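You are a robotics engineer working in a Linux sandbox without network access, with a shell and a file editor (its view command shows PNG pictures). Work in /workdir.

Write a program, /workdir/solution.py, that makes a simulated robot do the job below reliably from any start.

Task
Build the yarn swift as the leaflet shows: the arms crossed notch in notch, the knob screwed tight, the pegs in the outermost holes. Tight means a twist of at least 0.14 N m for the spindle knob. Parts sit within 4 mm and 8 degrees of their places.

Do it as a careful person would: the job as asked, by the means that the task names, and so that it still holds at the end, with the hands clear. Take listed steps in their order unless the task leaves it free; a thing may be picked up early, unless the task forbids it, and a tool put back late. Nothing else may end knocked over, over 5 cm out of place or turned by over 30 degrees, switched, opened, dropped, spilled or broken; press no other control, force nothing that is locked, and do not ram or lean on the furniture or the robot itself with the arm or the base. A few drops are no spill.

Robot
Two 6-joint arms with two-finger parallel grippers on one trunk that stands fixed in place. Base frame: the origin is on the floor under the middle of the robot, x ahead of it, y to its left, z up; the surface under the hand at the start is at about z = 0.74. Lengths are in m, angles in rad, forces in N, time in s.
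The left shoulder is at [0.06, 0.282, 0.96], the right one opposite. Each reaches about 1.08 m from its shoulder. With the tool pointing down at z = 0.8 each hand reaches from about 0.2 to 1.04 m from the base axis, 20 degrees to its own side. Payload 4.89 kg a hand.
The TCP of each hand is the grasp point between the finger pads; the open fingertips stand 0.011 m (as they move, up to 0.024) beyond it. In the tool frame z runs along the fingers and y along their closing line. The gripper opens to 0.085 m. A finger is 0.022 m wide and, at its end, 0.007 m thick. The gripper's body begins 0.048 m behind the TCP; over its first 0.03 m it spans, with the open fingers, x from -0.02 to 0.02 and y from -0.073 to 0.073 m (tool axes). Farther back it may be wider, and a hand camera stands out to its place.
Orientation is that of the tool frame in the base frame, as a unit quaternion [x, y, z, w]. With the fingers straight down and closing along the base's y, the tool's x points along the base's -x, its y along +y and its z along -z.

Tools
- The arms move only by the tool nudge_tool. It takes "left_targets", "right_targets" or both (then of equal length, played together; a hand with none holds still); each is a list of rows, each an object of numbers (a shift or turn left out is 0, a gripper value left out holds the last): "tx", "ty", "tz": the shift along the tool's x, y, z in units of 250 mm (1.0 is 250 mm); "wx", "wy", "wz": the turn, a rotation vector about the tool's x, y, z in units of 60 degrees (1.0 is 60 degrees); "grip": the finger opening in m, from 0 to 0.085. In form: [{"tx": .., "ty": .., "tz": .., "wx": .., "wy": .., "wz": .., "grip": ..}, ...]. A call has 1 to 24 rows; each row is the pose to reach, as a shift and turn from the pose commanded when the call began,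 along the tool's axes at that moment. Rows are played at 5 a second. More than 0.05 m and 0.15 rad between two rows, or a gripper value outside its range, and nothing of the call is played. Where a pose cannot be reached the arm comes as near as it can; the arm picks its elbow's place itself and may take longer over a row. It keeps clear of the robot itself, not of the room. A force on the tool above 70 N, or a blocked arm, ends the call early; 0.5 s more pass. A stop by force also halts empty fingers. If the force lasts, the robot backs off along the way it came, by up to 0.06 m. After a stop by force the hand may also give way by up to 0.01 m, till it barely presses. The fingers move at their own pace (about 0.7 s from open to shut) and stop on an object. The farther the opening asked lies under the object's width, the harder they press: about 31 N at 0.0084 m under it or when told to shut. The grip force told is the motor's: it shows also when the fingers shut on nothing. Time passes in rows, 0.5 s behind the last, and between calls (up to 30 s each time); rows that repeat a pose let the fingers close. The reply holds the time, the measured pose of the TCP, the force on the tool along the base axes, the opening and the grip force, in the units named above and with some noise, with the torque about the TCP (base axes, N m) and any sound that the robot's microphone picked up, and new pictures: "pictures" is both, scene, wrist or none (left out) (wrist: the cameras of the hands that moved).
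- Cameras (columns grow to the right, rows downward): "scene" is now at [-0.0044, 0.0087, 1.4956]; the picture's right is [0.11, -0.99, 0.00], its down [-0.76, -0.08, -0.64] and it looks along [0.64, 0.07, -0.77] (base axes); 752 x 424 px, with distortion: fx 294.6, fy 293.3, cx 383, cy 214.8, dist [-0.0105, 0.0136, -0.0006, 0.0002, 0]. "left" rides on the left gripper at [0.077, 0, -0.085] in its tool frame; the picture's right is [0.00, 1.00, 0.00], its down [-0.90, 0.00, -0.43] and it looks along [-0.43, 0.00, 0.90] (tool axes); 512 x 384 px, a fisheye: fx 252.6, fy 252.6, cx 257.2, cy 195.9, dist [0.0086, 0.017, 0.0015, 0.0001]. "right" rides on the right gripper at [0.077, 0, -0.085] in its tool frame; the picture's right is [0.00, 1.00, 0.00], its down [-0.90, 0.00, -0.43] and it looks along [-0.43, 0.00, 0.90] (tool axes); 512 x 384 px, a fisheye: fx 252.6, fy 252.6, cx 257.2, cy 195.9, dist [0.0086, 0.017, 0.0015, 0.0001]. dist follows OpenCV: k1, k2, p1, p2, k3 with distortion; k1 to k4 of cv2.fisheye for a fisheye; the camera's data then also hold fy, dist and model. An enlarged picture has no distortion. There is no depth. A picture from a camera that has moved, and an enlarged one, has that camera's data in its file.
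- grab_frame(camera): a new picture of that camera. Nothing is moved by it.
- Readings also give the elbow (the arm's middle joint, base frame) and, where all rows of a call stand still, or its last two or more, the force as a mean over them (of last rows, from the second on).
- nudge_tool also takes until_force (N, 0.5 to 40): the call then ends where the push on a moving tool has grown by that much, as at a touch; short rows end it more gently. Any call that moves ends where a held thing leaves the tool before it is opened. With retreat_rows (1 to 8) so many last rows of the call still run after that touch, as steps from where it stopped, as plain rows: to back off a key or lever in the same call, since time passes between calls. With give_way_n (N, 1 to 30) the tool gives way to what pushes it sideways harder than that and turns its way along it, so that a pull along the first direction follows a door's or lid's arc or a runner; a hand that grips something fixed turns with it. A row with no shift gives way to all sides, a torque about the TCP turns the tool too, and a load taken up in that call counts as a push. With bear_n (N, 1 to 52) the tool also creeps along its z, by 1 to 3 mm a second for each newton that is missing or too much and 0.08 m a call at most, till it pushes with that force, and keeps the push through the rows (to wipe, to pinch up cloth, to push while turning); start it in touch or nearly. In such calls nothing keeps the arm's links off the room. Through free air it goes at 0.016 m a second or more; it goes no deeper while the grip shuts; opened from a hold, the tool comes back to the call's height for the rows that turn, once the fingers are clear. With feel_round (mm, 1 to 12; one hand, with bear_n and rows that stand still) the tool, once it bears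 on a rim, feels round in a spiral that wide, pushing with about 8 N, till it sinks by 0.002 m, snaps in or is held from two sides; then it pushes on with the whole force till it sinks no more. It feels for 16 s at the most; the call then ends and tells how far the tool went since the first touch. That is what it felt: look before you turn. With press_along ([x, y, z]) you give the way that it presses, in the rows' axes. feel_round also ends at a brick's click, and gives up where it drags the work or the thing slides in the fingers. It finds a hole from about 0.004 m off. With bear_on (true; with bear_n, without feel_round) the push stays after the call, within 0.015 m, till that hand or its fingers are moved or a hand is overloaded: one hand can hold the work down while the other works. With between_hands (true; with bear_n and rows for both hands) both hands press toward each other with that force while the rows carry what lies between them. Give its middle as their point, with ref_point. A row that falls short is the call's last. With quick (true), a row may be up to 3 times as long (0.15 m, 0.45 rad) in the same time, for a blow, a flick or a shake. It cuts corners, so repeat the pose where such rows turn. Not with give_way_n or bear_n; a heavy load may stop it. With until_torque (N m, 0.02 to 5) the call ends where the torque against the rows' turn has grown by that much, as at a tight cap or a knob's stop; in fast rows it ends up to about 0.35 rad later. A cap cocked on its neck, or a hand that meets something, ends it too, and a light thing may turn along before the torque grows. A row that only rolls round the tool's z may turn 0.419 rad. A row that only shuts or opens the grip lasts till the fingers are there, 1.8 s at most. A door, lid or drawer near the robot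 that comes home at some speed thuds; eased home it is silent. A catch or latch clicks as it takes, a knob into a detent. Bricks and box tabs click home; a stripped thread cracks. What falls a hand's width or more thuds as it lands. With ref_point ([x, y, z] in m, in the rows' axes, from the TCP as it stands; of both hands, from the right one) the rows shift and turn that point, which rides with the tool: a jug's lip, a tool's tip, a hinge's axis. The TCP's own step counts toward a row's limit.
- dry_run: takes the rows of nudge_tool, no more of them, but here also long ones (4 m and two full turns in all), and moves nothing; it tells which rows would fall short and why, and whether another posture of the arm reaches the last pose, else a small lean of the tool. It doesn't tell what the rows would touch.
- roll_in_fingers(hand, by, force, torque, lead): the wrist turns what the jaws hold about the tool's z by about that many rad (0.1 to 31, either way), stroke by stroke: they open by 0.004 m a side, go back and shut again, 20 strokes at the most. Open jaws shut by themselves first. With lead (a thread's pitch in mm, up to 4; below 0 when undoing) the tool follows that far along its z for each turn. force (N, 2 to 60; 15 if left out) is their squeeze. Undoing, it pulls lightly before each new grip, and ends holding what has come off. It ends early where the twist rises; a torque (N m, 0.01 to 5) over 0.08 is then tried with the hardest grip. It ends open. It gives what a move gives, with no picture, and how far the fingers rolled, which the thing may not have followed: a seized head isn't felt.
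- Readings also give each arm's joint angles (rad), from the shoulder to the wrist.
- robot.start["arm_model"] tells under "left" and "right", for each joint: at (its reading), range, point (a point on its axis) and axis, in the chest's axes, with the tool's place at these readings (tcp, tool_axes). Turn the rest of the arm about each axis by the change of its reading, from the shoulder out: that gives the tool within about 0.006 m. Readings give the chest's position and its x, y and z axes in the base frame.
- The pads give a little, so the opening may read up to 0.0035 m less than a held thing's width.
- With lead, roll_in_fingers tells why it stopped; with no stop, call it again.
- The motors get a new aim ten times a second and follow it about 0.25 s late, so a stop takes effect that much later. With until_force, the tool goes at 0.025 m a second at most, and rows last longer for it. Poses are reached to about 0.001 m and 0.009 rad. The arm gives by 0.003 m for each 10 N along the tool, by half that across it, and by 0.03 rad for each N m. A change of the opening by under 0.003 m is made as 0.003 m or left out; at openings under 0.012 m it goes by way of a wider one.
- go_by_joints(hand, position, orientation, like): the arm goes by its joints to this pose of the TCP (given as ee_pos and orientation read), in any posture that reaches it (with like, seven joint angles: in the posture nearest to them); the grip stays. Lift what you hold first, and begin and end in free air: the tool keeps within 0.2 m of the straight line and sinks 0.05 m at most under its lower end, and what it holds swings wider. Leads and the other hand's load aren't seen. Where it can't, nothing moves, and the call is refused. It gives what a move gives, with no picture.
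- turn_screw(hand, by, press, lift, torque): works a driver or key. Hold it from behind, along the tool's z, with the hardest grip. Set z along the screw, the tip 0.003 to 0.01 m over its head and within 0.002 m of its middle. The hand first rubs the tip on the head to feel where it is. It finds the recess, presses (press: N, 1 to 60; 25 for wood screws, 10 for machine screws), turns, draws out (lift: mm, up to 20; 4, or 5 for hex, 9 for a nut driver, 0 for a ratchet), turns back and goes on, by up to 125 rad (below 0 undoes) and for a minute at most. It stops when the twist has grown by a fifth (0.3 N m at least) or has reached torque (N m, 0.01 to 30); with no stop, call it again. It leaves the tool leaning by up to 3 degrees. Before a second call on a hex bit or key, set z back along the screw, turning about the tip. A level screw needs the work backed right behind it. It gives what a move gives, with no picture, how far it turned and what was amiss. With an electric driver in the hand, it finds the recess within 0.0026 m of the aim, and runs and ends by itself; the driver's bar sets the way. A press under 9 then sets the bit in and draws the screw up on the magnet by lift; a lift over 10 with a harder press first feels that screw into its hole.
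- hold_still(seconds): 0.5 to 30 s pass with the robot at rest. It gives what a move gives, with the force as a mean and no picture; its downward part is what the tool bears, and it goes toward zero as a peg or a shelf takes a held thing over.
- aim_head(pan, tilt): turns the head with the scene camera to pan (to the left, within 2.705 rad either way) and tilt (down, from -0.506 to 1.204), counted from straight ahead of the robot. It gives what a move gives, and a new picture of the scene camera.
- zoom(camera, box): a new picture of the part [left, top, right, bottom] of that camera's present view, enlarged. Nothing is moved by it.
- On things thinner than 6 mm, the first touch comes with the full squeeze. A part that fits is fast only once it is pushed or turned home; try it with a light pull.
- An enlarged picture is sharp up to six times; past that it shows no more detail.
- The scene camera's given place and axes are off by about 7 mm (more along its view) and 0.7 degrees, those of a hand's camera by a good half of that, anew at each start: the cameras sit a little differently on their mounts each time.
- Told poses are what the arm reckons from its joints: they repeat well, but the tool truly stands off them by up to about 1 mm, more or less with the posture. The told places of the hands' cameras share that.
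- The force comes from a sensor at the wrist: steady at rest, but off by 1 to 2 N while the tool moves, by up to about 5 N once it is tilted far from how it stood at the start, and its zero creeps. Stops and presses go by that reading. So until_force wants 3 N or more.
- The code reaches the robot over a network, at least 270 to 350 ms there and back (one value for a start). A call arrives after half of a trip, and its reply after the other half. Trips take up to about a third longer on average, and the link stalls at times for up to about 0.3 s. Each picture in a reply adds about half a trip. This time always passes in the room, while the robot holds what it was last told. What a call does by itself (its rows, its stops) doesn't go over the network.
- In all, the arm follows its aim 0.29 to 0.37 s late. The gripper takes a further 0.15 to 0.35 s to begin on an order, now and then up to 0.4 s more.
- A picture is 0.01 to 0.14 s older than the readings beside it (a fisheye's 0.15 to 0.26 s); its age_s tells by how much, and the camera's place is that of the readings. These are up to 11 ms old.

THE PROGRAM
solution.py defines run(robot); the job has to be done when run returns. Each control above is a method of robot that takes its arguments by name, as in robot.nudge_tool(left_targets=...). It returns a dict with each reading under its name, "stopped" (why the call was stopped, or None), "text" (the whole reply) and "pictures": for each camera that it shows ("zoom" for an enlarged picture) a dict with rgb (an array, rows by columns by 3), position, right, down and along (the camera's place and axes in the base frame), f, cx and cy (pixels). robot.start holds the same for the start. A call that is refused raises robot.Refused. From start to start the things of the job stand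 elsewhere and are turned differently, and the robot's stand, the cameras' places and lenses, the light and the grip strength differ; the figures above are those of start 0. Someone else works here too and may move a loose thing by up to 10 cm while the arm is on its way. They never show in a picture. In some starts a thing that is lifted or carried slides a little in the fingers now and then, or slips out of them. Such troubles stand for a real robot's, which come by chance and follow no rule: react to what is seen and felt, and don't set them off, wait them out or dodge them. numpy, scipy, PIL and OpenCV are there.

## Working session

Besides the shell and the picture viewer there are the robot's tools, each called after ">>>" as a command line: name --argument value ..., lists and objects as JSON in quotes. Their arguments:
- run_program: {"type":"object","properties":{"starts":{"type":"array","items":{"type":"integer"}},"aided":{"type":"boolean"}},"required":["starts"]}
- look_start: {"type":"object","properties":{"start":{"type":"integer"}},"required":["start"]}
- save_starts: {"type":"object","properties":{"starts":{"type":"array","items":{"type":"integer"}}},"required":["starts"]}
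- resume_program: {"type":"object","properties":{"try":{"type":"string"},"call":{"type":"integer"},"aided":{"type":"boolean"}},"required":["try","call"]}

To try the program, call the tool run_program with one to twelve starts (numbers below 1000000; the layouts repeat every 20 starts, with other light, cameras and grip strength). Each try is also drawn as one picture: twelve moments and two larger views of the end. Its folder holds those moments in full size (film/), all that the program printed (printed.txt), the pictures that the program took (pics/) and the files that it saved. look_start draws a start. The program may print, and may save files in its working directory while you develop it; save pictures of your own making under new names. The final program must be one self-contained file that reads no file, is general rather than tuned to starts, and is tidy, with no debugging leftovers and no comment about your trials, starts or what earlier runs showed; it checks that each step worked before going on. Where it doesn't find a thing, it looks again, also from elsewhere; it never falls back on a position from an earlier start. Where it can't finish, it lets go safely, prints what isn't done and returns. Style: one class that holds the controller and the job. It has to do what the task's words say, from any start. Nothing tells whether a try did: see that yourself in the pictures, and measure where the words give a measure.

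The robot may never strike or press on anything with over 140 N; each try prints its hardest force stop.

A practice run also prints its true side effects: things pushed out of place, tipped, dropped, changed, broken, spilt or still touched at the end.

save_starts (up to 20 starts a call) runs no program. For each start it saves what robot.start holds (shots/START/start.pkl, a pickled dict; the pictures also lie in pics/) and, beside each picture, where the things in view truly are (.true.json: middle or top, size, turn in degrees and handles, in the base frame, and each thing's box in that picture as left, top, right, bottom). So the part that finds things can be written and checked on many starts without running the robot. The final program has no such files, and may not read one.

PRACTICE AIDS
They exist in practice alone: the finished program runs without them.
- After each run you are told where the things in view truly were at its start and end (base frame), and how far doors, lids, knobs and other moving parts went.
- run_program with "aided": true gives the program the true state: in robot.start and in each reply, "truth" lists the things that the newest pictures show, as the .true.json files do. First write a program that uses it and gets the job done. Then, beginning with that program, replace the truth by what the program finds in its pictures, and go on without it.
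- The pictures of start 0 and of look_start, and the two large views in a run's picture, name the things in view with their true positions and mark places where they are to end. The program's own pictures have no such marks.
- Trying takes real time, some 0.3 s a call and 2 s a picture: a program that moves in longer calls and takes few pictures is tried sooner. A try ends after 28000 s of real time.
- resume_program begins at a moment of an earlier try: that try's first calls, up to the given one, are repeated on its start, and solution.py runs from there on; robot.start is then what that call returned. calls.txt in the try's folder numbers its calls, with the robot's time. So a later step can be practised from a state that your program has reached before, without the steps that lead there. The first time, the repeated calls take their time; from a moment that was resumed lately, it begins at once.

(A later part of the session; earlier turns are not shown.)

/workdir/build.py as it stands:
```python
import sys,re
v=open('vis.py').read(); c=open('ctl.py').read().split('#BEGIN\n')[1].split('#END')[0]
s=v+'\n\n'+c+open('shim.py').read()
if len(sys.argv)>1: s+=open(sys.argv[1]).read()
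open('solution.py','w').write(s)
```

```bash
cd /workdir; ls; wc -l vis.py ctl.py shim.py build.py; cat vis.py
```

```text
__pycache__
build.py
cal1.py
cal2.py
ctl.py
dbg.py
devlib.py
kin.py
meas.py
meas2.py
mont.py
pics
rp.py
runs
shim.py
shots
solution.py
start0
t1.py
t2.py
t3.py
t4.py
t5.py
t6.py
tmp
vis.py
x1.py
x2.py
  278 vis.py
  743 ctl.py
   41 shim.py
    5 build.py
 1067 total
from collections import namedtuple
from functools import lru_cache, partial
from itertools import combinations

import cv2
import numpy as np
from scipy.optimize import least_squares
from scipy.spatial.transform import Rotation

MM = 0.001
UP = np.array([0.0, 0.0, 1.0])

# Half sections of the turned parts: (radius, height) in mm.
SECTIONS = {
    "foot": [(0, 0), (80, 0), (80, 14), (72, 22), (4, 22), (4, 101), (4, 112.5), (3, 114), (0, 114)],
    "tip": [(0, -13), (4, -13), (4, -1.5), (3, 0), (0, 0)],
    "hole": [(0, 0), (4.3, 0)],
    "column": [(6.5, 0), (20, 0), (20, 45), (6.5, 45), (4.5, 43), (4.5, 2)],
    "ring": [(5.5, 0), (24, 0), (24, 8), (5.5, 8), (4.5, 7), (4.5, 1)],
    "collar": [(5.5, 0), (14, 0), (14, 8), (5.5, 8), (4.5, 7), (4.5, 1)],
    "knob": [(5.5, 0), (12, 0), (12, 6), (18, 6), (18, 15), (17, 20), (0, 24), (0, 16), (4, 16), (4, 1.5)],
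    "peg": [(0, 0), (3, 0), (4, 1.5), (4, 16), (10, 16), (10, 22), (6, 22), (6, 86), (4, 88), (0, 88)],
    "roller": [(8, 0), (16, 0), (16, 5), (10.5, 5), (10.5, 49), (16, 49), (16, 54), (8, 54), (6.5, 52.5), (6.5, 1.5)],
}
ARM_HALF_LENGTH, ARM_HALF_WIDTH, ARM_HEIGHT, NOTCH_HALF = 0.18, 0.013, 0.018, 0.0134
ARM_HOLES = np.array([-0.165, -0.135, -0.105, 0.105, 0.135, 0.165])
OUTER_HOLE = np.array([ARM_HOLES[-1], 0, ARM_HEIGHT])

Shot = namedtuple("Shot", "rgb tensor field free camera focal centre bend")
Sighting = namedtuple("Sighting", "pose support")


def frame(position=(0, 0, 0), rotation=np.eye(3)):
    pose = np.eye(4)
    pose[:3, :3], pose[:3, 3] = rotation, position
    return pose


def turn(vector):
    return Rotation.from_rotvec(vector).as_matrix()


def apply(pose, points):
    return np.asarray(points) @ pose[:3, :3].T + pose[:3, 3]


def unit(vectors):
    return vectors / np.maximum(np.linalg.norm(vectors, axis=-1, keepdims=True), 1e-12)


def stepped(pose, step):
    """The pose shifted by step[:3] and turned about its own origin by step[3:], in base axes."""
    return frame(pose[:3, 3] + step[:3], turn(step[3:]) @ pose[:3, :3])


def project(shot, points):
    local = (points - shot.camera[:3, 3]) @ shot.camera[:3, :3]
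    if shot.bend is None:
        scale = 1 / np.maximum(local[..., 2], 1e-3)
    else:
        radius = np.maximum(np.hypot(local[..., 0], local[..., 1]), 1e-9)
        angle = np.arctan2(radius, local[..., 2])
        scale = angle * np.polyval([*shot.bend[::-1], 1], angle ** 2) / radius
    return local[..., :2] * scale[..., None] * shot.focal + shot.centre


def sample(image, pixels, mode=cv2.INTER_LINEAR):
    """Values of an image at pixel positions of shape (rows, columns, 2); zero outside."""
    return cv2.remap(image, np.ascontiguousarray(pixels, np.float32), None, mode)


def edge_maps(rgb):
    """The colour structure tensor, and the edge direction (doubled angle) weighted by its clarity."""
    lab = cv2.GaussianBlur(cv2.cvtColor(rgb.astype(np.float32) / 255, cv2.COLOR_RGB2Lab), (0, 0), 0.9)
    across, along = (cv2.Scharr(lab, -1, *order, scale=1 / 32) for order in ((1, 0), (0, 1)))
    tensor = np.dstack([(across ** 2).sum(2), (across * along).sum(2), (along ** 2).sum(2)])
    energy = tensor[..., 0] + tensor[..., 2]
    floor = 3 * np.percentile(energy, 40) + 0.5
    field = np.dstack([tensor[..., 0] - tensor[..., 2], 2 * tensor[..., 1]]) / (energy + floor)[..., None]
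    return tensor, field.astype(np.float32)


def shrunk(shot, factor):
    rgb = cv2.resize(shot.rgb, None, fx=1 / factor, fy=1 / factor, interpolation=cv2.INTER_AREA)
    free = cv2.resize(shot.free, rgb.shape[1::-1], interpolation=cv2.INTER_NEAREST)
    return Shot(rgb, *edge_maps(rgb), free, shot.camera, shot.focal / factor,
                (shot.centre + 0.5) / factor - 0.5, shot.bend)


@lru_cache(None)
def section_mask(kind):
    """The inside of a turned part in tenths of a millimetre, a little shrunk so that grazing rays pass."""
    corners = np.round(np.array(SECTIONS[kind]) * 10 + [0, 300]).astype(np.int32)
    mask = np.zeros(corners.max(0)[::-1] + 10, np.uint8)
    cv2.fillPoly(mask, [corners], 1)
    return cv2.erode(mask, np.ones((5, 5), np.uint8))


def inside(kind, points):
    if kind in SECTIONS:
        place = np.stack([np.hypot(points[..., 0], points[..., 1]), points[..., 2] + 0.03], -1) * 1e4
        return sample(section_mask(kind), place, cv2.INTER_NEAREST) > 0
    if kind == "arm end":
        return inside("upper arm", points + OUTER_HOLE)
    x, y, z = np.moveaxis(np.abs(points - [0, 0, ARM_HEIGHT / 2]), -1, 0) + 0.2 * MM
    toward_notch = (points[..., 2] - ARM_HEIGHT / 2) * (1 if kind == "lower arm" else -1)
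    notch = (x < NOTCH_HALF + 0.4 * MM) & (toward_notch > -0.2 * MM)
    return (x < ARM_HALF_LENGTH) & (y < ARM_HALF_WIDTH) & (z < ARM_HEIGHT / 2) & ~notch


def circle(radius, centre, spacing):
    angles = np.linspace(0, 2 * np.pi, int(np.clip(2 * np.pi * radius / spacing, 12, 120)), endpoint=False)
    outward = np.c_[np.cos(angles), np.sin(angles), 0 * angles]
    return centre + radius * outward, np.cross(UP, outward)


def line(start, end, spacing):
    start, end = np.array(start, float), np.array(end, float)
    count = int(np.clip(np.linalg.norm(end - start) / spacing, 1, 120))
    share = (np.arange(count)[:, None] + 0.5) / count
    return start + share * (end - start), np.tile(unit(end - start), (count, 1))


def turned_edges(kind, eye, spacing):
    corners = np.array(SECTIONS[kind]) * MM
    for (r0, z0), (r1, z1) in zip(corners, np.roll(corners, -1, 0)):
        if r0 > 0:
            yield circle(r0, [0, 0, z0], spacing)
        if z1 > z0:
            cosine = (r0 + (r1 - r0) / (z1 - z0) * (eye[2] - z0)) / max(np.hypot(*eye[:2]), 1e-6)
            for side in (-1, 1) if abs(cosine) < 1 else ():
                angle = np.arctan2(eye[1], eye[0]) + side * np.arccos(cosine)
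                outward = np.array([np.cos(angle), np.sin(angle), 0])
                yield line(r0 * outward + z0 * UP, r1 * outward + z1 * UP, spacing)


def arm_edges(kind, spacing):
    flat, notched = (0, ARM_HEIGHT) if kind == "lower arm" else (ARM_HEIGHT, 0)
    half = [(ARM_HALF_LENGTH, flat), (ARM_HALF_LENGTH, notched), (NOTCH_HALF, notched), (NOTCH_HALF, ARM_HEIGHT / 2)]
    side = half + [(-x, z) for x, z in half[::-1]]
    for (x0, z0), (x1, z1) in zip(side, side[1:] + side[:1]):
        yield line((x0, -ARM_HALF_WIDTH, z0), (x0, ARM_HALF_WIDTH, z0), spacing)
        for y in (-ARM_HALF_WIDTH, ARM_HALF_WIDTH):
            yield line((x0, y, z0), (x1, y, z1), 2 * spacing)
    for x in ARM_HOLES:
        yield circle(4.3 * MM, [x, 0, ARM_HEIGHT], spacing / 2)
    yield circle(4.8 * MM, [0, 0, ARM_HEIGHT / 2 if kind == "lower arm" else ARM_HEIGHT], spacing / 2)


def outline(shot, kind, pose, gap=3.0):
    """Points about gap pixels apart on the part's edges that face the camera, and their tangents (base frame)."""
    eye = apply(np.linalg.inv(pose), shot.camera[:3, 3])
    spacing = gap * np.linalg.norm(eye) / shot.focal[0]
    pieces = turned_edges(kind, eye, spacing) if kind in SECTIONS else arm_edges(kind, spacing)
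    points, tangents = (np.vstack(part) for part in zip(*pieces))
    if kind == "arm end":
        near = points[:, 0] > OUTER_HOLE[0] - 0.04
        points, tangents = points[near] - OUTER_HOLE, tangents[near]
    march = np.geomspace(0.6 * MM, 0.11, 48)
    seen = ~inside(kind, points[:, None] + march[:, None] * unit(eye - points)[:, None]).any(1)
    return apply(pose, points[seen]), tangents[seen] @ pose[:3, :3].T


def image_edges(shot, points, tangents):
    """Pixels and unit normals of edge points, and which of them lie in the usable part of the picture."""
    pixels = project(shot, points)
    along = unit(project(shot, points + 1e-4 * tangents) - pixels)
    usable = sample(shot.free, pixels[None], cv2.INTER_NEAREST)[0] > 0
    return pixels, np.c_[-along[:, 1], along[:, 0]], usable


def doubled(normals):
    return np.c_[normals[:, 0] ** 2 - normals[:, 1] ** 2, 2 * normals[:, 0] * normals[:, 1]]


def nearest_edges(shot, pixels, normals, window):
    """For each point the offset along its normal to the likeliest edge, and how clear that edge is."""
    offsets = np.arange(-window - 1, window + 1.1, 0.5)
    places = pixels[:, None] + offsets[:, None] * normals[:, None]
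    weights = np.c_[normals[:, 0] ** 2, 2 * normals[:, 0] * normals[:, 1], normals[:, 1] ** 2]
    strength = np.sqrt(np.maximum((sample(shot.tensor, places, cv2.INTER_CUBIC) * weights[:, None]).sum(2), 0))
    clarity = (sample(shot.field, places) * doubled(normals)[:, None]).sum(2)[:, 1:-1]
    before, here, after = strength[:, :-2], strength[:, 1:-1], strength[:, 2:]
    clarity = np.where((here > before) & (here >= after), np.maximum(clarity, 0), 0)
    best = np.arange(len(pixels)), (clarity * here ** 0.3 * np.exp(-0.5 * (offsets[1:-1] / window) ** 2)).argmax(1)
    shift = 0.25 * (after[best] - before[best]) / np.maximum(2 * here[best] - before[best] - after[best], 1e-6)
    return offsets[1:-1][best[1]] + np.clip(shift, -0.25, 0.25), clarity[best]


def match(shot, kind, pose, window):
    """Model points, the picture's edge pixels that belong to them, their normals and their clarity."""
    points, tangents = outline(shot, kind, pose)
    pixels, normals, usable = image_edges(shot, points, tangents)
    if usable.sum() < 12:
        return None
    offsets, clarity = nearest_edges(shot, pixels[usable], normals[usable], window)
    return points[usable], pixels[usable] + offsets[:, None] * normals[usable], normals[usable], clarity


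def fit(shot, kind, prior, spread, start=None, windows=(5, 3, 2, 1.5)):
    """Refines a pose on the edges; spread says how far each of its six values may lie from the prior."""
    step = np.zeros(6) if start is None else np.array(start, float)
    for window in windows:
        pose = stepped(prior, step)
        found = match(shot, kind, pose, window)
        if found is None:
            return Sighting(pose, 0.0)
        points, targets, normals, clarity = found
        pixels = project(shot, points)
        misses = ((targets - pixels) * normals).sum(1)
        pull = np.stack([((project(shot, points + 1e-5 * axis) - pixels) * normals).sum(1) * 1e5
                         for axis in np.eye(3)], 1)
        slopes = np.c_[pull, np.cross(points - pose[:3, 3], pull)]
        stiffness = np.diag(1 / np.maximum(spread, 1e-6) ** 2)
        change = np.zeros(6)
        for scale in (window, window / 2, window / 3, window / 4):
            weights = clarity / (1 + ((misses - slopes @ change) / scale) ** 2) ** 2 * min(1, 60 / len(points))
            change = np.linalg.solve((slopes.T * weights) @ slopes + stiffness,
                                     (slopes.T * weights) @ misses - stiffness @ step)
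        step += change
    support = np.mean((np.abs(misses - slopes @ change) < 1.0) & (clarity > 0.4))
    return Sighting(stepped(prior, step), float(support))


def scan(shot, kind, pose, shifts):
    """How well the part's edges lie on the picture's for each shift of the pose."""
    points, tangents = outline(shot, kind, pose, gap=4.0)
    _, normals, _ = image_edges(shot, points, tangents)
    keep = np.unique(np.linspace(0, len(points) - 1, 110).astype(int))
    pixels = project(shot, points[keep] + shifts[:, None])
    usable = sample(shot.free, pixels, cv2.INTER_NEAREST) > 0
    response = np.einsum("spk,pk->sp", sample(shot.field, pixels), doubled(normals[keep]))
    return (response * usable).sum(1) / np.maximum(usable.sum(1), 0.4 * len(keep))


def peaks(shot, kind, prior, radius, count):
    """The sideways shifts of the prior, up to radius, at which the part's edges lie best on the picture's."""
    pitch = 1.5 * np.linalg.norm(prior[:3, 3] - shot.camera[:3, 3]) / shot.focal[0]
    steps = np.arange(-int(radius / pitch), int(radius / pitch) + 1) * pitch
    scores = np.zeros((len(steps), len(steps)), np.float32)
    cells = np.array_split(np.arange(len(steps)), int(np.ceil(2 * radius / 0.05)))
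    for rows in cells:
        for columns in cells:
            shifts = np.stack(np.meshgrid(steps[rows], steps[columns], [0], indexing="ij"), -1).reshape(-1, 3)
            middle = shifts.mean(0)
            scores[np.ix_(rows, columns)] = scan(shot, kind, frame(middle) @ prior,
                                                 shifts - middle).reshape(len(rows), -1)
    tops = np.argwhere(scores == cv2.dilate(scores, np.ones((7, 7), np.uint8)))
    return np.array([[*steps[top], 0] for top in sorted(tops, key=lambda top: -scores[tuple(top)])[:count]])


def search(shot, kind, prior, radius, spread, count=3):
    """The best fitting poses within radius of the prior, sideways; the best comes first."""
    pixel = np.linalg.norm(prior[:3, 3] - shot.camera[:3, 3]) / shot.focal[0]
    factor = int(np.clip(round(np.clip(radius / 100, 0.6 * MM, 1.1 * MM) / pixel), 1, 6))
    coarse = shrunk(shot, factor) if factor > 1 else shot
    found = []
    for shift in peaks(coarse, kind, prior, radius, count):
        seen = fit(coarse, kind, prior, spread, np.r_[shift, 0, 0, 0], (3, 2, 1.5))
        if factor > 1:
            step = np.r_[seen.pose[:3, 3] - prior[:3, 3],
                         Rotation.from_matrix(seen.pose[:3, :3] @ prior[:3, :3].T).as_rotvec()]
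            seen = fit(shot, kind, prior, spread, step, (factor + 1, 3, 2, 1.5))
        found.append(seen)
    return sorted(found, key=lambda seen: -seen.support)


def arms_by_holes(shot, centre):
    """Rough poses of the arms around centre (a point at about the height of their tops), from their rows of holes."""
    holes = centre + peaks(shot, "hole", frame(centre), 0.3, 60)
    eye, poses = shot.camera[:3, 3], []
    for first, second in combinations(holes, 2):
        scale = 2 * ARM_HOLES[-1] / np.linalg.norm(first - second)
        row = (first + second) / 2 + ARM_HOLES[:, None] * unit(first - second) / scale
        if abs(scale - 1) < 0.09 and np.sum(np.linalg.norm(row[:, None] - holes, axis=2).min(1) < 0.0035) >= 5:
            middle = eye + scale * (row.mean(0) - eye) - ARM_HEIGHT * UP
            poses.append(frame(middle, turn(np.arctan2(*(first - second)[1::-1]) * UP)))
    return poses
```

```bash
cd /workdir; cat ctl.py | head -420
```

```text
from vis import *
#BEGIN
SIDES = {"left": 1, "right": -1}
TOOL_DOWN = np.diag([-1.0, 1.0, -1.0])
CAMERA_MOUNT = frame((0.077, 0, -0.085), Rotation.from_matrix(
    [[0, -0.9027, -0.4302], [1, 0, 0], [0, -0.4302, 0.9027]]).as_matrix())
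WIDE_OPEN = 0.085
WORK_MIDDLE = np.array([0.65, 0.0, 0.74])
FOOT_HEIGHT, SPINDLE_HEIGHT, TRAY_FLOOR, SLEEPER_TOP, TENON = 0.022, 0.114, 0.005, 0.013, 0.016
KNOB_HOME, THREAD_LEAD, TWIST_AIM, TWIST_LEAST = 0.1015, 1.25, 0.2, 0.16
PATCH = 0.14

# hold: the fingertips' height over the part's bottom; level: that bottom's height over the bench once it is put on.
Part = namedtuple("Part", "count width height hold level")
PARTS = {
    "column": Part(1, 0.040, 0.045, 0.022, 0.022),
    "ring": Part(1, 0.048, 0.008, 0.0015, 0.067),
    "lower arm": Part(1, 0.026, 0.018, 0.002, 0.075),
    "upper arm": Part(1, 0.026, 0.018, 0.002, 0.075),
    "collar": Part(1, 0.028, 0.008, 0.0015, 0.093),
    "knob": Part(1, 0.036, 0.024, 0.004, 0.109),
    "peg": Part(4, 0.012, 0.088, 0.060, 0.077),
    "roller": Part(4, 0.032, 0.054, 0.036, 0.099),
}
Loose = namedtuple("Loose", "kind pose support")
Held = namedtuple("Held", "hand kind grip origin")


def pointing_down(yaw=0.0, tilt=0.0, roll=0.0):
    """The tool pointing down; at yaw 0 its camera is on the robot's side, and a tilt points it outward."""
    return turn(yaw * UP) @ turn([roll, -tilt, 0]) @ TOOL_DOWN


def shoulder(hand):
    return np.array([0.06, SIDES[hand] * 0.42, 0.96])


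def reachable(hand, tool):
    """Whether upper arm and forearm span the way to the wrist with a little to spare."""
    wrist = apply(tool, (0, 0, -0.242)) - shoulder(hand)
    azimuth = np.arctan2(wrist[1], wrist[0]) + SIDES[hand] * np.arcsin(0.134 / max(np.hypot(*wrist[:2]), 0.134))
    normal = np.array([-np.sin(azimuth), np.cos(azimuth), 0])
    span = wrist - normal * (normal @ wrist) - 0.1 * unit(np.cross(tool[:3, 2], normal))
    return 0.2 < np.linalg.norm(span) < 0.805


def heading(pose):
    return np.arctan2(pose[1, 0], pose[0, 0])


def wrapped(angle, period=2 * np.pi):
    return (angle + period / 2) % period - period / 2


def step_between(start, goal):
    """The shift and turn, along the start's own axes, that lead to the goal."""
    change = np.linalg.inv(start) @ goal
    return np.r_[change[:3, 3], Rotation.from_matrix(change[:3, :3]).as_rotvec()]


def raised(pose, height):
    return frame(height * UP) @ pose


def leeway(sideways, height, tilt=0.0, yaw=0.0):
    return np.array([sideways, sideways, height, tilt, tilt, yaw])


def fingertip(opening):
    """How far the fingertips stand beyond the TCP."""
    return 0.0243 - 0.058 + np.sqrt(0.058 ** 2 - (opening / 2 - 0.0052) ** 2)


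def gripper_boxes(opening):
    """The hand as boxes (lowest corner, highest corner) in the tool frame."""
    gap, tip = opening / 2, fingertip(opening)
    finger = np.array([[(-0.011, gap, tip - 0.040), (0.011, gap + 0.0075, tip)],
                       [(-0.008, gap, tip - 0.040), (0.008, gap + 0.015, tip - 0.006)],
                       [(-0.020, gap, tip - 0.066), (0.020, gap + 0.031, tip - 0.038)],
                       [(-0.020, 0, -0.090), (0.020, 0.075, tip - 0.065)]])
    return np.vstack([finger, np.sort(finger * [1, -1, 1], axis=1)])


def hand_boxes(opening):
    """The gripper's boxes and one for the wrist with its camera."""
    return np.vstack([gripper_boxes(opening), [[(-0.062, -0.04, -0.2), (0.105, 0.04, -0.074)]]])


def clearance(tool, opening, points):
    """The least distance between the hand and these points."""
    boxes, local = hand_boxes(opening), apply(np.linalg.inv(tool), points)[:, None]
    return np.linalg.norm(np.maximum(np.maximum(boxes[:, 0] - local, local - boxes[:, 1]), 0), axis=2).min()


def corners_of(box):
    return np.stack(np.meshgrid(*np.transpose(box)), -1).reshape(-1, 3)


def filled(box, spacing=0.004):
    axes = [np.linspace(low, high, 2 + int((high - low) / spacing)) for low, high in np.transpose(box)]
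    return np.stack(np.meshgrid(*axes), -1).reshape(-1, 3)


@lru_cache(None)
def surface(kind):
    """Points all over the part, in its own frame."""
    if kind not in SECTIONS:
        return filled([(-ARM_HALF_LENGTH, -ARM_HALF_WIDTH, 0), (ARM_HALF_LENGTH, ARM_HALF_WIDTH, ARM_HEIGHT)], 0.006)
    corners = np.array(SECTIONS[kind]) * MM
    profile = np.vstack([corners, *(line((r0, 0, z0), (r1, 0, z1), 0.005)[0][:, ::2]
                                    for (r0, z0), (r1, z1) in zip(corners, corners[1:]))])
    return np.vstack([circle(radius, height * UP, 0.004)[0] for radius, height in profile])


def body(kind, pose):
    """The points by which a close picture of the part is framed."""
    points = surface(kind)
    return apply(pose, points[np.abs(points[:, 0]) < 0.045] if "arm" in kind else points)


def grasp_pose(kind, pose, yaw, tilt=0.0):
    part, rotation = PARTS[kind], pointing_down(yaw, tilt)
    pivot = pose[:3, 3] + (part.hold + 0.014) * UP
    return frame(pivot + rotation @ [-0.035 * ("arm" in kind), 0, 0.014 - fingertip(part.width)], rotation)


def mask_out(shot, points, margin=1.5 * MM):
    """Marks the hull of these points as not to be used in the picture."""
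    hull = cv2.convexHull(np.clip(project(shot, points), -3000, 3000).round().astype(np.int32))
    cv2.fillPoly(shot.free, [hull], 0)
    cv2.polylines(shot.free, [hull], True, 0, 1 + int(2 * margin * shot.focal[0] / 0.11))


def make_shot(picture, camera):
    rgb = picture["rgb"]
    centre = np.array([picture["cx"], picture["cy"]])
    bend = np.array(picture["dist"]) if picture.get("model") == "fisheye" else None
    free = np.zeros(rgb.shape[:2], np.uint8)
    free[3:-3, 3:-3] = 1
    if bend is not None:
        rows, columns = np.indices(free.shape)
        free[np.hypot(columns - centre[0], rows - centre[1]) > 1.1 * picture["f"]] = 0
    focal = np.array([picture["f"], picture.get("fy", picture["f"])])
    return Shot(rgb, *edge_maps(rgb), free, camera, focal, centre, bend)


def picture_axes(picture):
    return Rotation.from_matrix(np.array([picture[key] for key in ("right", "down", "along")]).T).as_matrix()


def best_of(sightings):
    return max(sightings, key=lambda seen: seen.support)


def apart(first, second):
    """The distance between two points along the bench."""
    return np.hypot(*(first - second)[:2])


class SwiftBuilder:
    def __init__(self, robot):
        self.robot = robot
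        self.troubles = (RuntimeError, robot.Refused)
        self.reading = dict(robot.start)
        self.offset = {hand: np.zeros(3) for hand in SIDES}
        self.aim = {hand: self.tool(hand) for hand in SIDES}
        self.mount = {hand: CAMERA_MOUNT for hand in SIDES}
        self.hand = "right"
        self.held = None
        self.foot = WORK_MIDDLE
        self.cross = -np.pi / 2
        self.skyline = SPINDLE_HEIGHT
        self.loose = []
        self.wanted = {kind: part.count for kind, part in PARTS.items()}
        self.fixtures = np.zeros((0, 3))

    # ---- moving

    def call(self, control, **arguments):
        reply = getattr(self.robot, control)(**arguments)
        self.reading.update(reply)
        return reply

    def tool(self, hand):
        rotation = Rotation.from_quat(self.reading[hand + "_orientation"]).as_matrix()
        return frame(self.reading[hand + "_ee_pos"] + self.offset[hand], rotation)

    def opening(self, hand):
        return self.reading[hand + "_gripper_width"]

    def play(self, hand, steps, grip=None, **options):
        """Plays rows (shifts and turns along the tool's axes); True if they ended at the touch that was asked for."""
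        rows = [dict(zip(("tx", "ty", "tz", "wx", "wy", "wz"), np.r_[step[:3] / 0.25, step[3:] * 3 / np.pi].tolist()))
                for step in steps]
        if grip is not None:
            rows = [dict(row, grip=float(grip)) for row in rows]
        stopped = self.call("nudge_tool", **{hand + "_targets": rows}, **options)["stopped"]
        aim, tool = self.aim[hand] @ frame(steps[-1][:3], turn(steps[-1][3:])), self.tool(hand)
        touched = stopped is not None and "as much as was asked" in stopped
        if touched:
            way = unit(aim[:3, 3] - self.aim[hand][:3, 3])
            aim[:3, 3] += way * (way @ (tool[:3, 3] - aim[:3, 3]))
        lag = step_between(aim, tool)
        if stopped and not touched or np.linalg.norm(lag[:3]) > 0.005 or np.linalg.norm(lag[3:]) > 0.02:
            note("resync", lag * 1e3, tool[:3, 3] * 1e3)
            aim = tool
        self.aim[hand] = aim
        if stopped and not touched:
            raise RuntimeError(stopped)
        if self.held and not self.holding():
            raise RuntimeError("the %s left the fingers" % self.held.kind)
        return touched

    def move(self, hand, goal, grip=None):
        step = step_between(self.aim[hand], goal)
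        count = int(np.ceil(1.5 * max(np.linalg.norm(step[:3]) / 0.045, np.linalg.norm(step[3:]) / 0.14, 0.1)))
        if count > 23:
            self.move(hand, self.aim[hand] @ frame(step[:3] / 2, turn(step[3:] / 2)), grip)
            self.move(hand, goal, grip)
            return
        share = np.append(np.arange(1, count + 1) / count, 1)
        self.play(hand, (share ** 2 * (3 - 2 * share))[:, None] * step, grip)
        if np.linalg.norm(self.tool(hand)[:3, 3] - goal[:3, 3]) > 0.01:
            raise RuntimeError("the %s arm fell short of a pose" % hand)
        self.aim[hand][:3, 3] += 0.5 * (self.tool(hand)[:3, 3] - self.aim[hand][:3, 3])

    def overhead(self, tool, held=None):
        """The tool pose, raised if need be so that the hand and what it holds clear everything on the bench."""
        points = [corners_of(box) for box in hand_boxes(0.01)]
        if held:
            points.append(apply(held.grip, surface(held.kind)))
        return raised(tool, max(self.foot[2] + self.skyline + 0.012 - apply(tool, np.vstack(points))[:, 2].min(), 0))

    def rise(self, hand):
        over = self.overhead(self.aim[hand], self.held)
        if over[2, 3] > self.aim[hand][2, 3] + 2 * MM:
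            self.move(hand, over)

    def travel(self, hand, goal, grip=None):
        self.rise(hand)
        over = self.overhead(goal, self.held)
        self.move(hand, over, grip)
        if over[2, 3] > goal[2, 3]:
            self.move(hand, goal)

    def view_from(self, hand, goal):
        """Goes with open fingers to this pose, or as near to it as the arm reaches."""
        inward = unit((shoulder(hand) - goal[:3, 3]) * [1, 1, 0])
        poses = [frame(way * inward) @ goal for way in np.arange(0, 0.3, 0.01)]
        self.travel(hand, next((pose for pose in poses if reachable(hand, self.overhead(pose))), goal), WIDE_OPEN)

    def lower(self, hand, depth, slow_first=0.0, slow_last=0.005):
        """Lowers the hand by depth or to a touch, slowly over the first and the last stretch; True if it touched."""
        slow_first, slow_last = min(slow_first, depth / 2), min(slow_last, depth / 2)
        marks = np.unique(np.r_[np.arange(MM, slow_first, MM), np.linspace(slow_first, depth - slow_last, 5)[1:],
                                depth - np.arange(0, slow_last, MM)])
        return self.play(hand, marks[:, None] * np.r_[-self.aim[hand][2, :3], 0, 0, 0], until_force=5.0)

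    def set_grip(self, hand, opening):
        self.play(hand, np.zeros((2, 6)), opening)

    def park(self, hand):
        goal = frame(self.foot + [-0.05, SIDES[hand] * 0.4, 0.28], pointing_down())
        if np.linalg.norm(step_between(self.aim[hand], goal)) > 0.03:
            self.travel(hand, goal)

    def take_over(self, hand):
        """Makes this the working hand, with the other one out of its way."""
        self.park("left" if hand == "right" else "right")
        self.hand = hand
        return hand

    def hand_for(self, point):
        """The hand on the point's side of the foot; in the middle the working hand will do."""
        side = point[1] - self.foot[1]
        return self.take_over(self.hand if abs(side) < 0.1 else "left" if side > 0 else "right")

    # ---- looking

    def look(self, hand, at=None, margin=0.01):
        """A picture from a hand's camera: the whole view, or enlarged around the points at."""
        if at is None:
            picture = self.call("grab_frame", camera=hand)["pictures"][hand]
        else:
            lens = self.robot.start["pictures"][hand]
            camera = self.tool(hand) @ self.mount[hand]
            pixels = project(Shot(*[None] * 4, camera, lens["f"], [lens["cx"], lens["cy"]], lens["dist"]), at)
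            border = margin * lens["f"] / np.linalg.norm(at - camera[:3, 3], axis=1).min()
            middle, half = (pixels.min(0) + pixels.max(0)) / 2, max(np.ptp(pixels, axis=0).max() / 2 + border, 45)
            box = np.clip(np.r_[middle - half, middle + half], 0, lens["rgb"].shape[1::-1] * 2)
            picture = self.call("zoom", camera=hand, box=[int(side) for side in box])["pictures"]["zoom"]
        tool = frame(self.tool(hand)[:3, 3], picture_axes(picture) @ CAMERA_MOUNT[:3, :3].T)
        shot = make_shot(picture, tool @ self.mount[hand])
        for box in gripper_boxes(self.opening(hand)):
            mask_out(shot, apply(tool, corners_of(box)))
        return shot

    def spot_foot(self, picture):
        shot = make_shot(picture, frame(picture["position"], picture_axes(picture)))
        seen = search(shot, "foot", frame(WORK_MIDDLE), 0.35, leeway(0.3, 0.002), 4)[0]
        note("spot", seen)
        if seen.support > 0.45:
            self.foot = seen.pose[:3, 3]
        return seen.support > 0.45

    def find_foot(self):
        """Finds the foot roughly with the head's camera, if need be with the hands aside and the head turned."""
        if self.spot_foot(self.call("grab_frame", camera="scene")["pictures"]["scene"]):
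            return
        for hand in SIDES:
            self.move(hand, frame((0.5, SIDES[hand] * 0.55, 1.1), pointing_down()))
        for pan, tilt in ((0, 0.9), (0.3, 0.8), (-0.3, 0.8), (0, 1.1)):
            if self.spot_foot(self.call("aim_head", pan=pan, tilt=tilt)["pictures"]["scene"]):
                return
        raise RuntimeError("the foot is not to be seen")

    def calibrate(self, hand):
        """Finds how the hand's camera sits on its mount from several views of the foot; gives the foot's place."""
        views = [(0, 0, 0, 0), (0, -0.4, 0, 0.015), (0, 0.45, 0, -0.015), (1.4, 0, 0, 0.03),
                 (0, 0, 0.35, 0), (0, 0, -0.35, 0), (-1.4, 0, 0, -0.03)]
        marks = np.array([FOOT_HEIGHT * UP, SPINDLE_HEIGHT * UP])
        spread, shots, foot, mount = leeway(0.02, 0.02, 0.02), [], self.foot, self.mount[hand]
        self.take_over(hand)
        azimuth = np.arctan2(*(foot - shoulder(hand))[1::-1])
        for yaw, tilt, roll, aside in views:
            rotations = [pointing_down(azimuth + yaw, share * tilt, share * roll) for share in (1, 0.7, 0.4, 0)]
            poses = [frame(foot + marks[1] - rotation @ [0.015, aside, 0.055], rotation) for rotation in rotations]
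            self.view_from(hand, next((pose for pose in poses if reachable(hand, pose)), poses[-1]))
            shots.append(self.look(hand, apply(frame(foot), surface("foot")), 0.012 if shots else 0.03))
            if len(shots) == 1:
                first = best_of(search(shots[0], "foot", frame(foot + rise * UP), 0.06, spread)[0]
                                for rise in np.linspace(-0.014, 0.014, 5))
                if first.support < 0.45:
                    raise RuntimeError("the foot is not where it was seen")
                foot = first.pose[:3, 3]
        tools = [shot.camera @ np.linalg.inv(mount) for shot in shots]

        def misses(values, seen):
            errors = [apply(tool @ stepped(CAMERA_MOUNT, values[:6]), points) - values[6:] - marks
                      for tool, points in zip(tools, seen)]
            return np.r_[np.ravel(errors) / (0.3 * MM), values[:6] / np.repeat([0.005, 0.008], 3)]

        for radius, rises in ((0.015, (-0.006, 0, 0.006)), (0.003, (0,))):
            sighted = []
            for tool, shot in zip(tools, shots):
                shot = shot._replace(camera=tool @ mount)
                found = best_of(search(shot, "foot", frame(foot + rise * UP), radius, spread, 2)[0] for rise in rises)
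                sighted.append(apply(np.linalg.inv(shot.camera) @ found.pose, marks))
            solved = least_squares(misses, np.r_[np.zeros(6), foot], loss="soft_l1", x_scale=MM, args=(sighted,))
            mount, foot = stepped(CAMERA_MOUNT, solved.x[:6]), solved.x[6:]
        worst = np.abs(solved.fun[:-6]).reshape(len(views), -1).max(1) * 0.3 * MM
        note("mount", solved.x * 1e3, worst * 1e3)
        if np.sum(worst > MM) > 1:
            raise RuntimeError("the views of the foot don't agree")
        self.mount[hand] = mount
        return foot

    def get_bearings(self):
        """Finds the foot, calibrates both hand cameras on it and makes both arms reckon alike."""
        self.find_foot()
        self.foot = self.calibrate("right")
        foot = self.calibrate("left")
        if np.linalg.norm(self.foot - foot) > 0.004:
            self.foot = foot
        self.offset["left"] = self.offset["left"] + self.foot - foot
        self.aim["left"][:3, 3] += self.foot - foot

    def look_down_on(self, point):
        hand = self.hand_for(point)
        self.view_from(hand, frame((point[0] + 0.017, point[1], self.foot[2] + 0.255), pointing_down()))
        return hand

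    def known(self, kinds, pose):
        return next((thing for thing in self.loose
                     if thing.kind in kinds and apart(thing.pose[:3, 3], pose[:3, 3]) < 0.006), None)

    def find_arms(self, hand, centre):
        shot, kinds, seen = self.look(hand), ("lower arm", "upper arm"), []
        for pose in arms_by_holes(shot, centre + (SLEEPER_TOP + ARM_HEIGHT) * UP):
            pose = fit(shot, "upper arm", pose, leeway(0.004, 0.004, 0, 0.03), windows=(2, 1.5)).pose
            if apart(pose[:3, 3], self.foot) < 0.05 or any(apart(pose[:3, 3], arm.pose[:3, 3]) < 0.02 for arm in seen):
                continue
            arm = self.known(kinds, pose)
            if not arm or abs(wrapped(heading(arm.pose) - heading(pose), np.pi)) > 0.02:
                close = self.look(hand, body("upper arm", pose), 0.015)
                arm = best_of(Loose(kind, *search(close, kind, pose, 0.004, leeway(0.003, 0.002, 0, 0.01))[0])
                              for kind in kinds)
                note("arm", arm.kind, Sighting(*arm[1:]))
            if arm.support > 0.5:
                seen.append(arm)
        return seen

    def find_turned(self, hand, centre):
        shot = self.look(hand, centre + corners_of([(-PATCH, -PATCH, 0), (PATCH, PATCH, 0)]), 0.015)
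        hints = [Loose(kind, *hint) for kind, count in self.wanted.items() if count and kind in SECTIONS
                 for hint in search(shot, kind, frame(centre + TRAY_FLOOR * UP), PATCH, leeway(1, 0.004), count + 4)
                 if hint.support > 0.42 and apart(hint.pose[:3, 3], self.foot) > 0.085]
        seen = []
        for kind, pose, support in sorted(hints, key=lambda hint: (not self.known([hint.kind], hint.pose), -hint.support)):
            thing, points = self.known([kind], pose), body(kind, pose)
            if not thing and sample(shot.free, project(shot, points)[None], cv2.INTER_NEAREST).mean() > 0.4:
                thing = Loose(kind, *search(self.look(hand, points), kind, pose, 0.004, leeway(0.004, 0.004))[0])
                note("  checked", kind, round(support, 2), Sighting(*thing[1:]))
            if thing and thing.support > 0.55 and not any(thing is other for other in seen):
                seen.append(thing)
                mask_out(shot, points)
        return seen

    def survey(self, point, arms):
        """Looks over the bench around point for loose parts, with or without the arms; gives those it sees."""
        centre = np.r_[point[:2], self.foot[2]]
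        hand = self.look_down_on(centre)
        seen = self.find_turned(hand, centre) + (self.find_arms(hand, centre) if arms else [])
        self.loose = seen + [thing for thing in self.loose
                             if all(apart(thing.pose[:3, 3], other.pose[:3, 3]) > 0.015 for other in seen)]
        return seen

    def patches(self):
        """Places from which the bench around the foot is seen piece by piece, those beside it first."""
        rows = ((-0.06, (0.34, -0.34)), (-0.18, (0,)), (-0.06, (-0.2, -0.5, 0.2, 0.5)),
```

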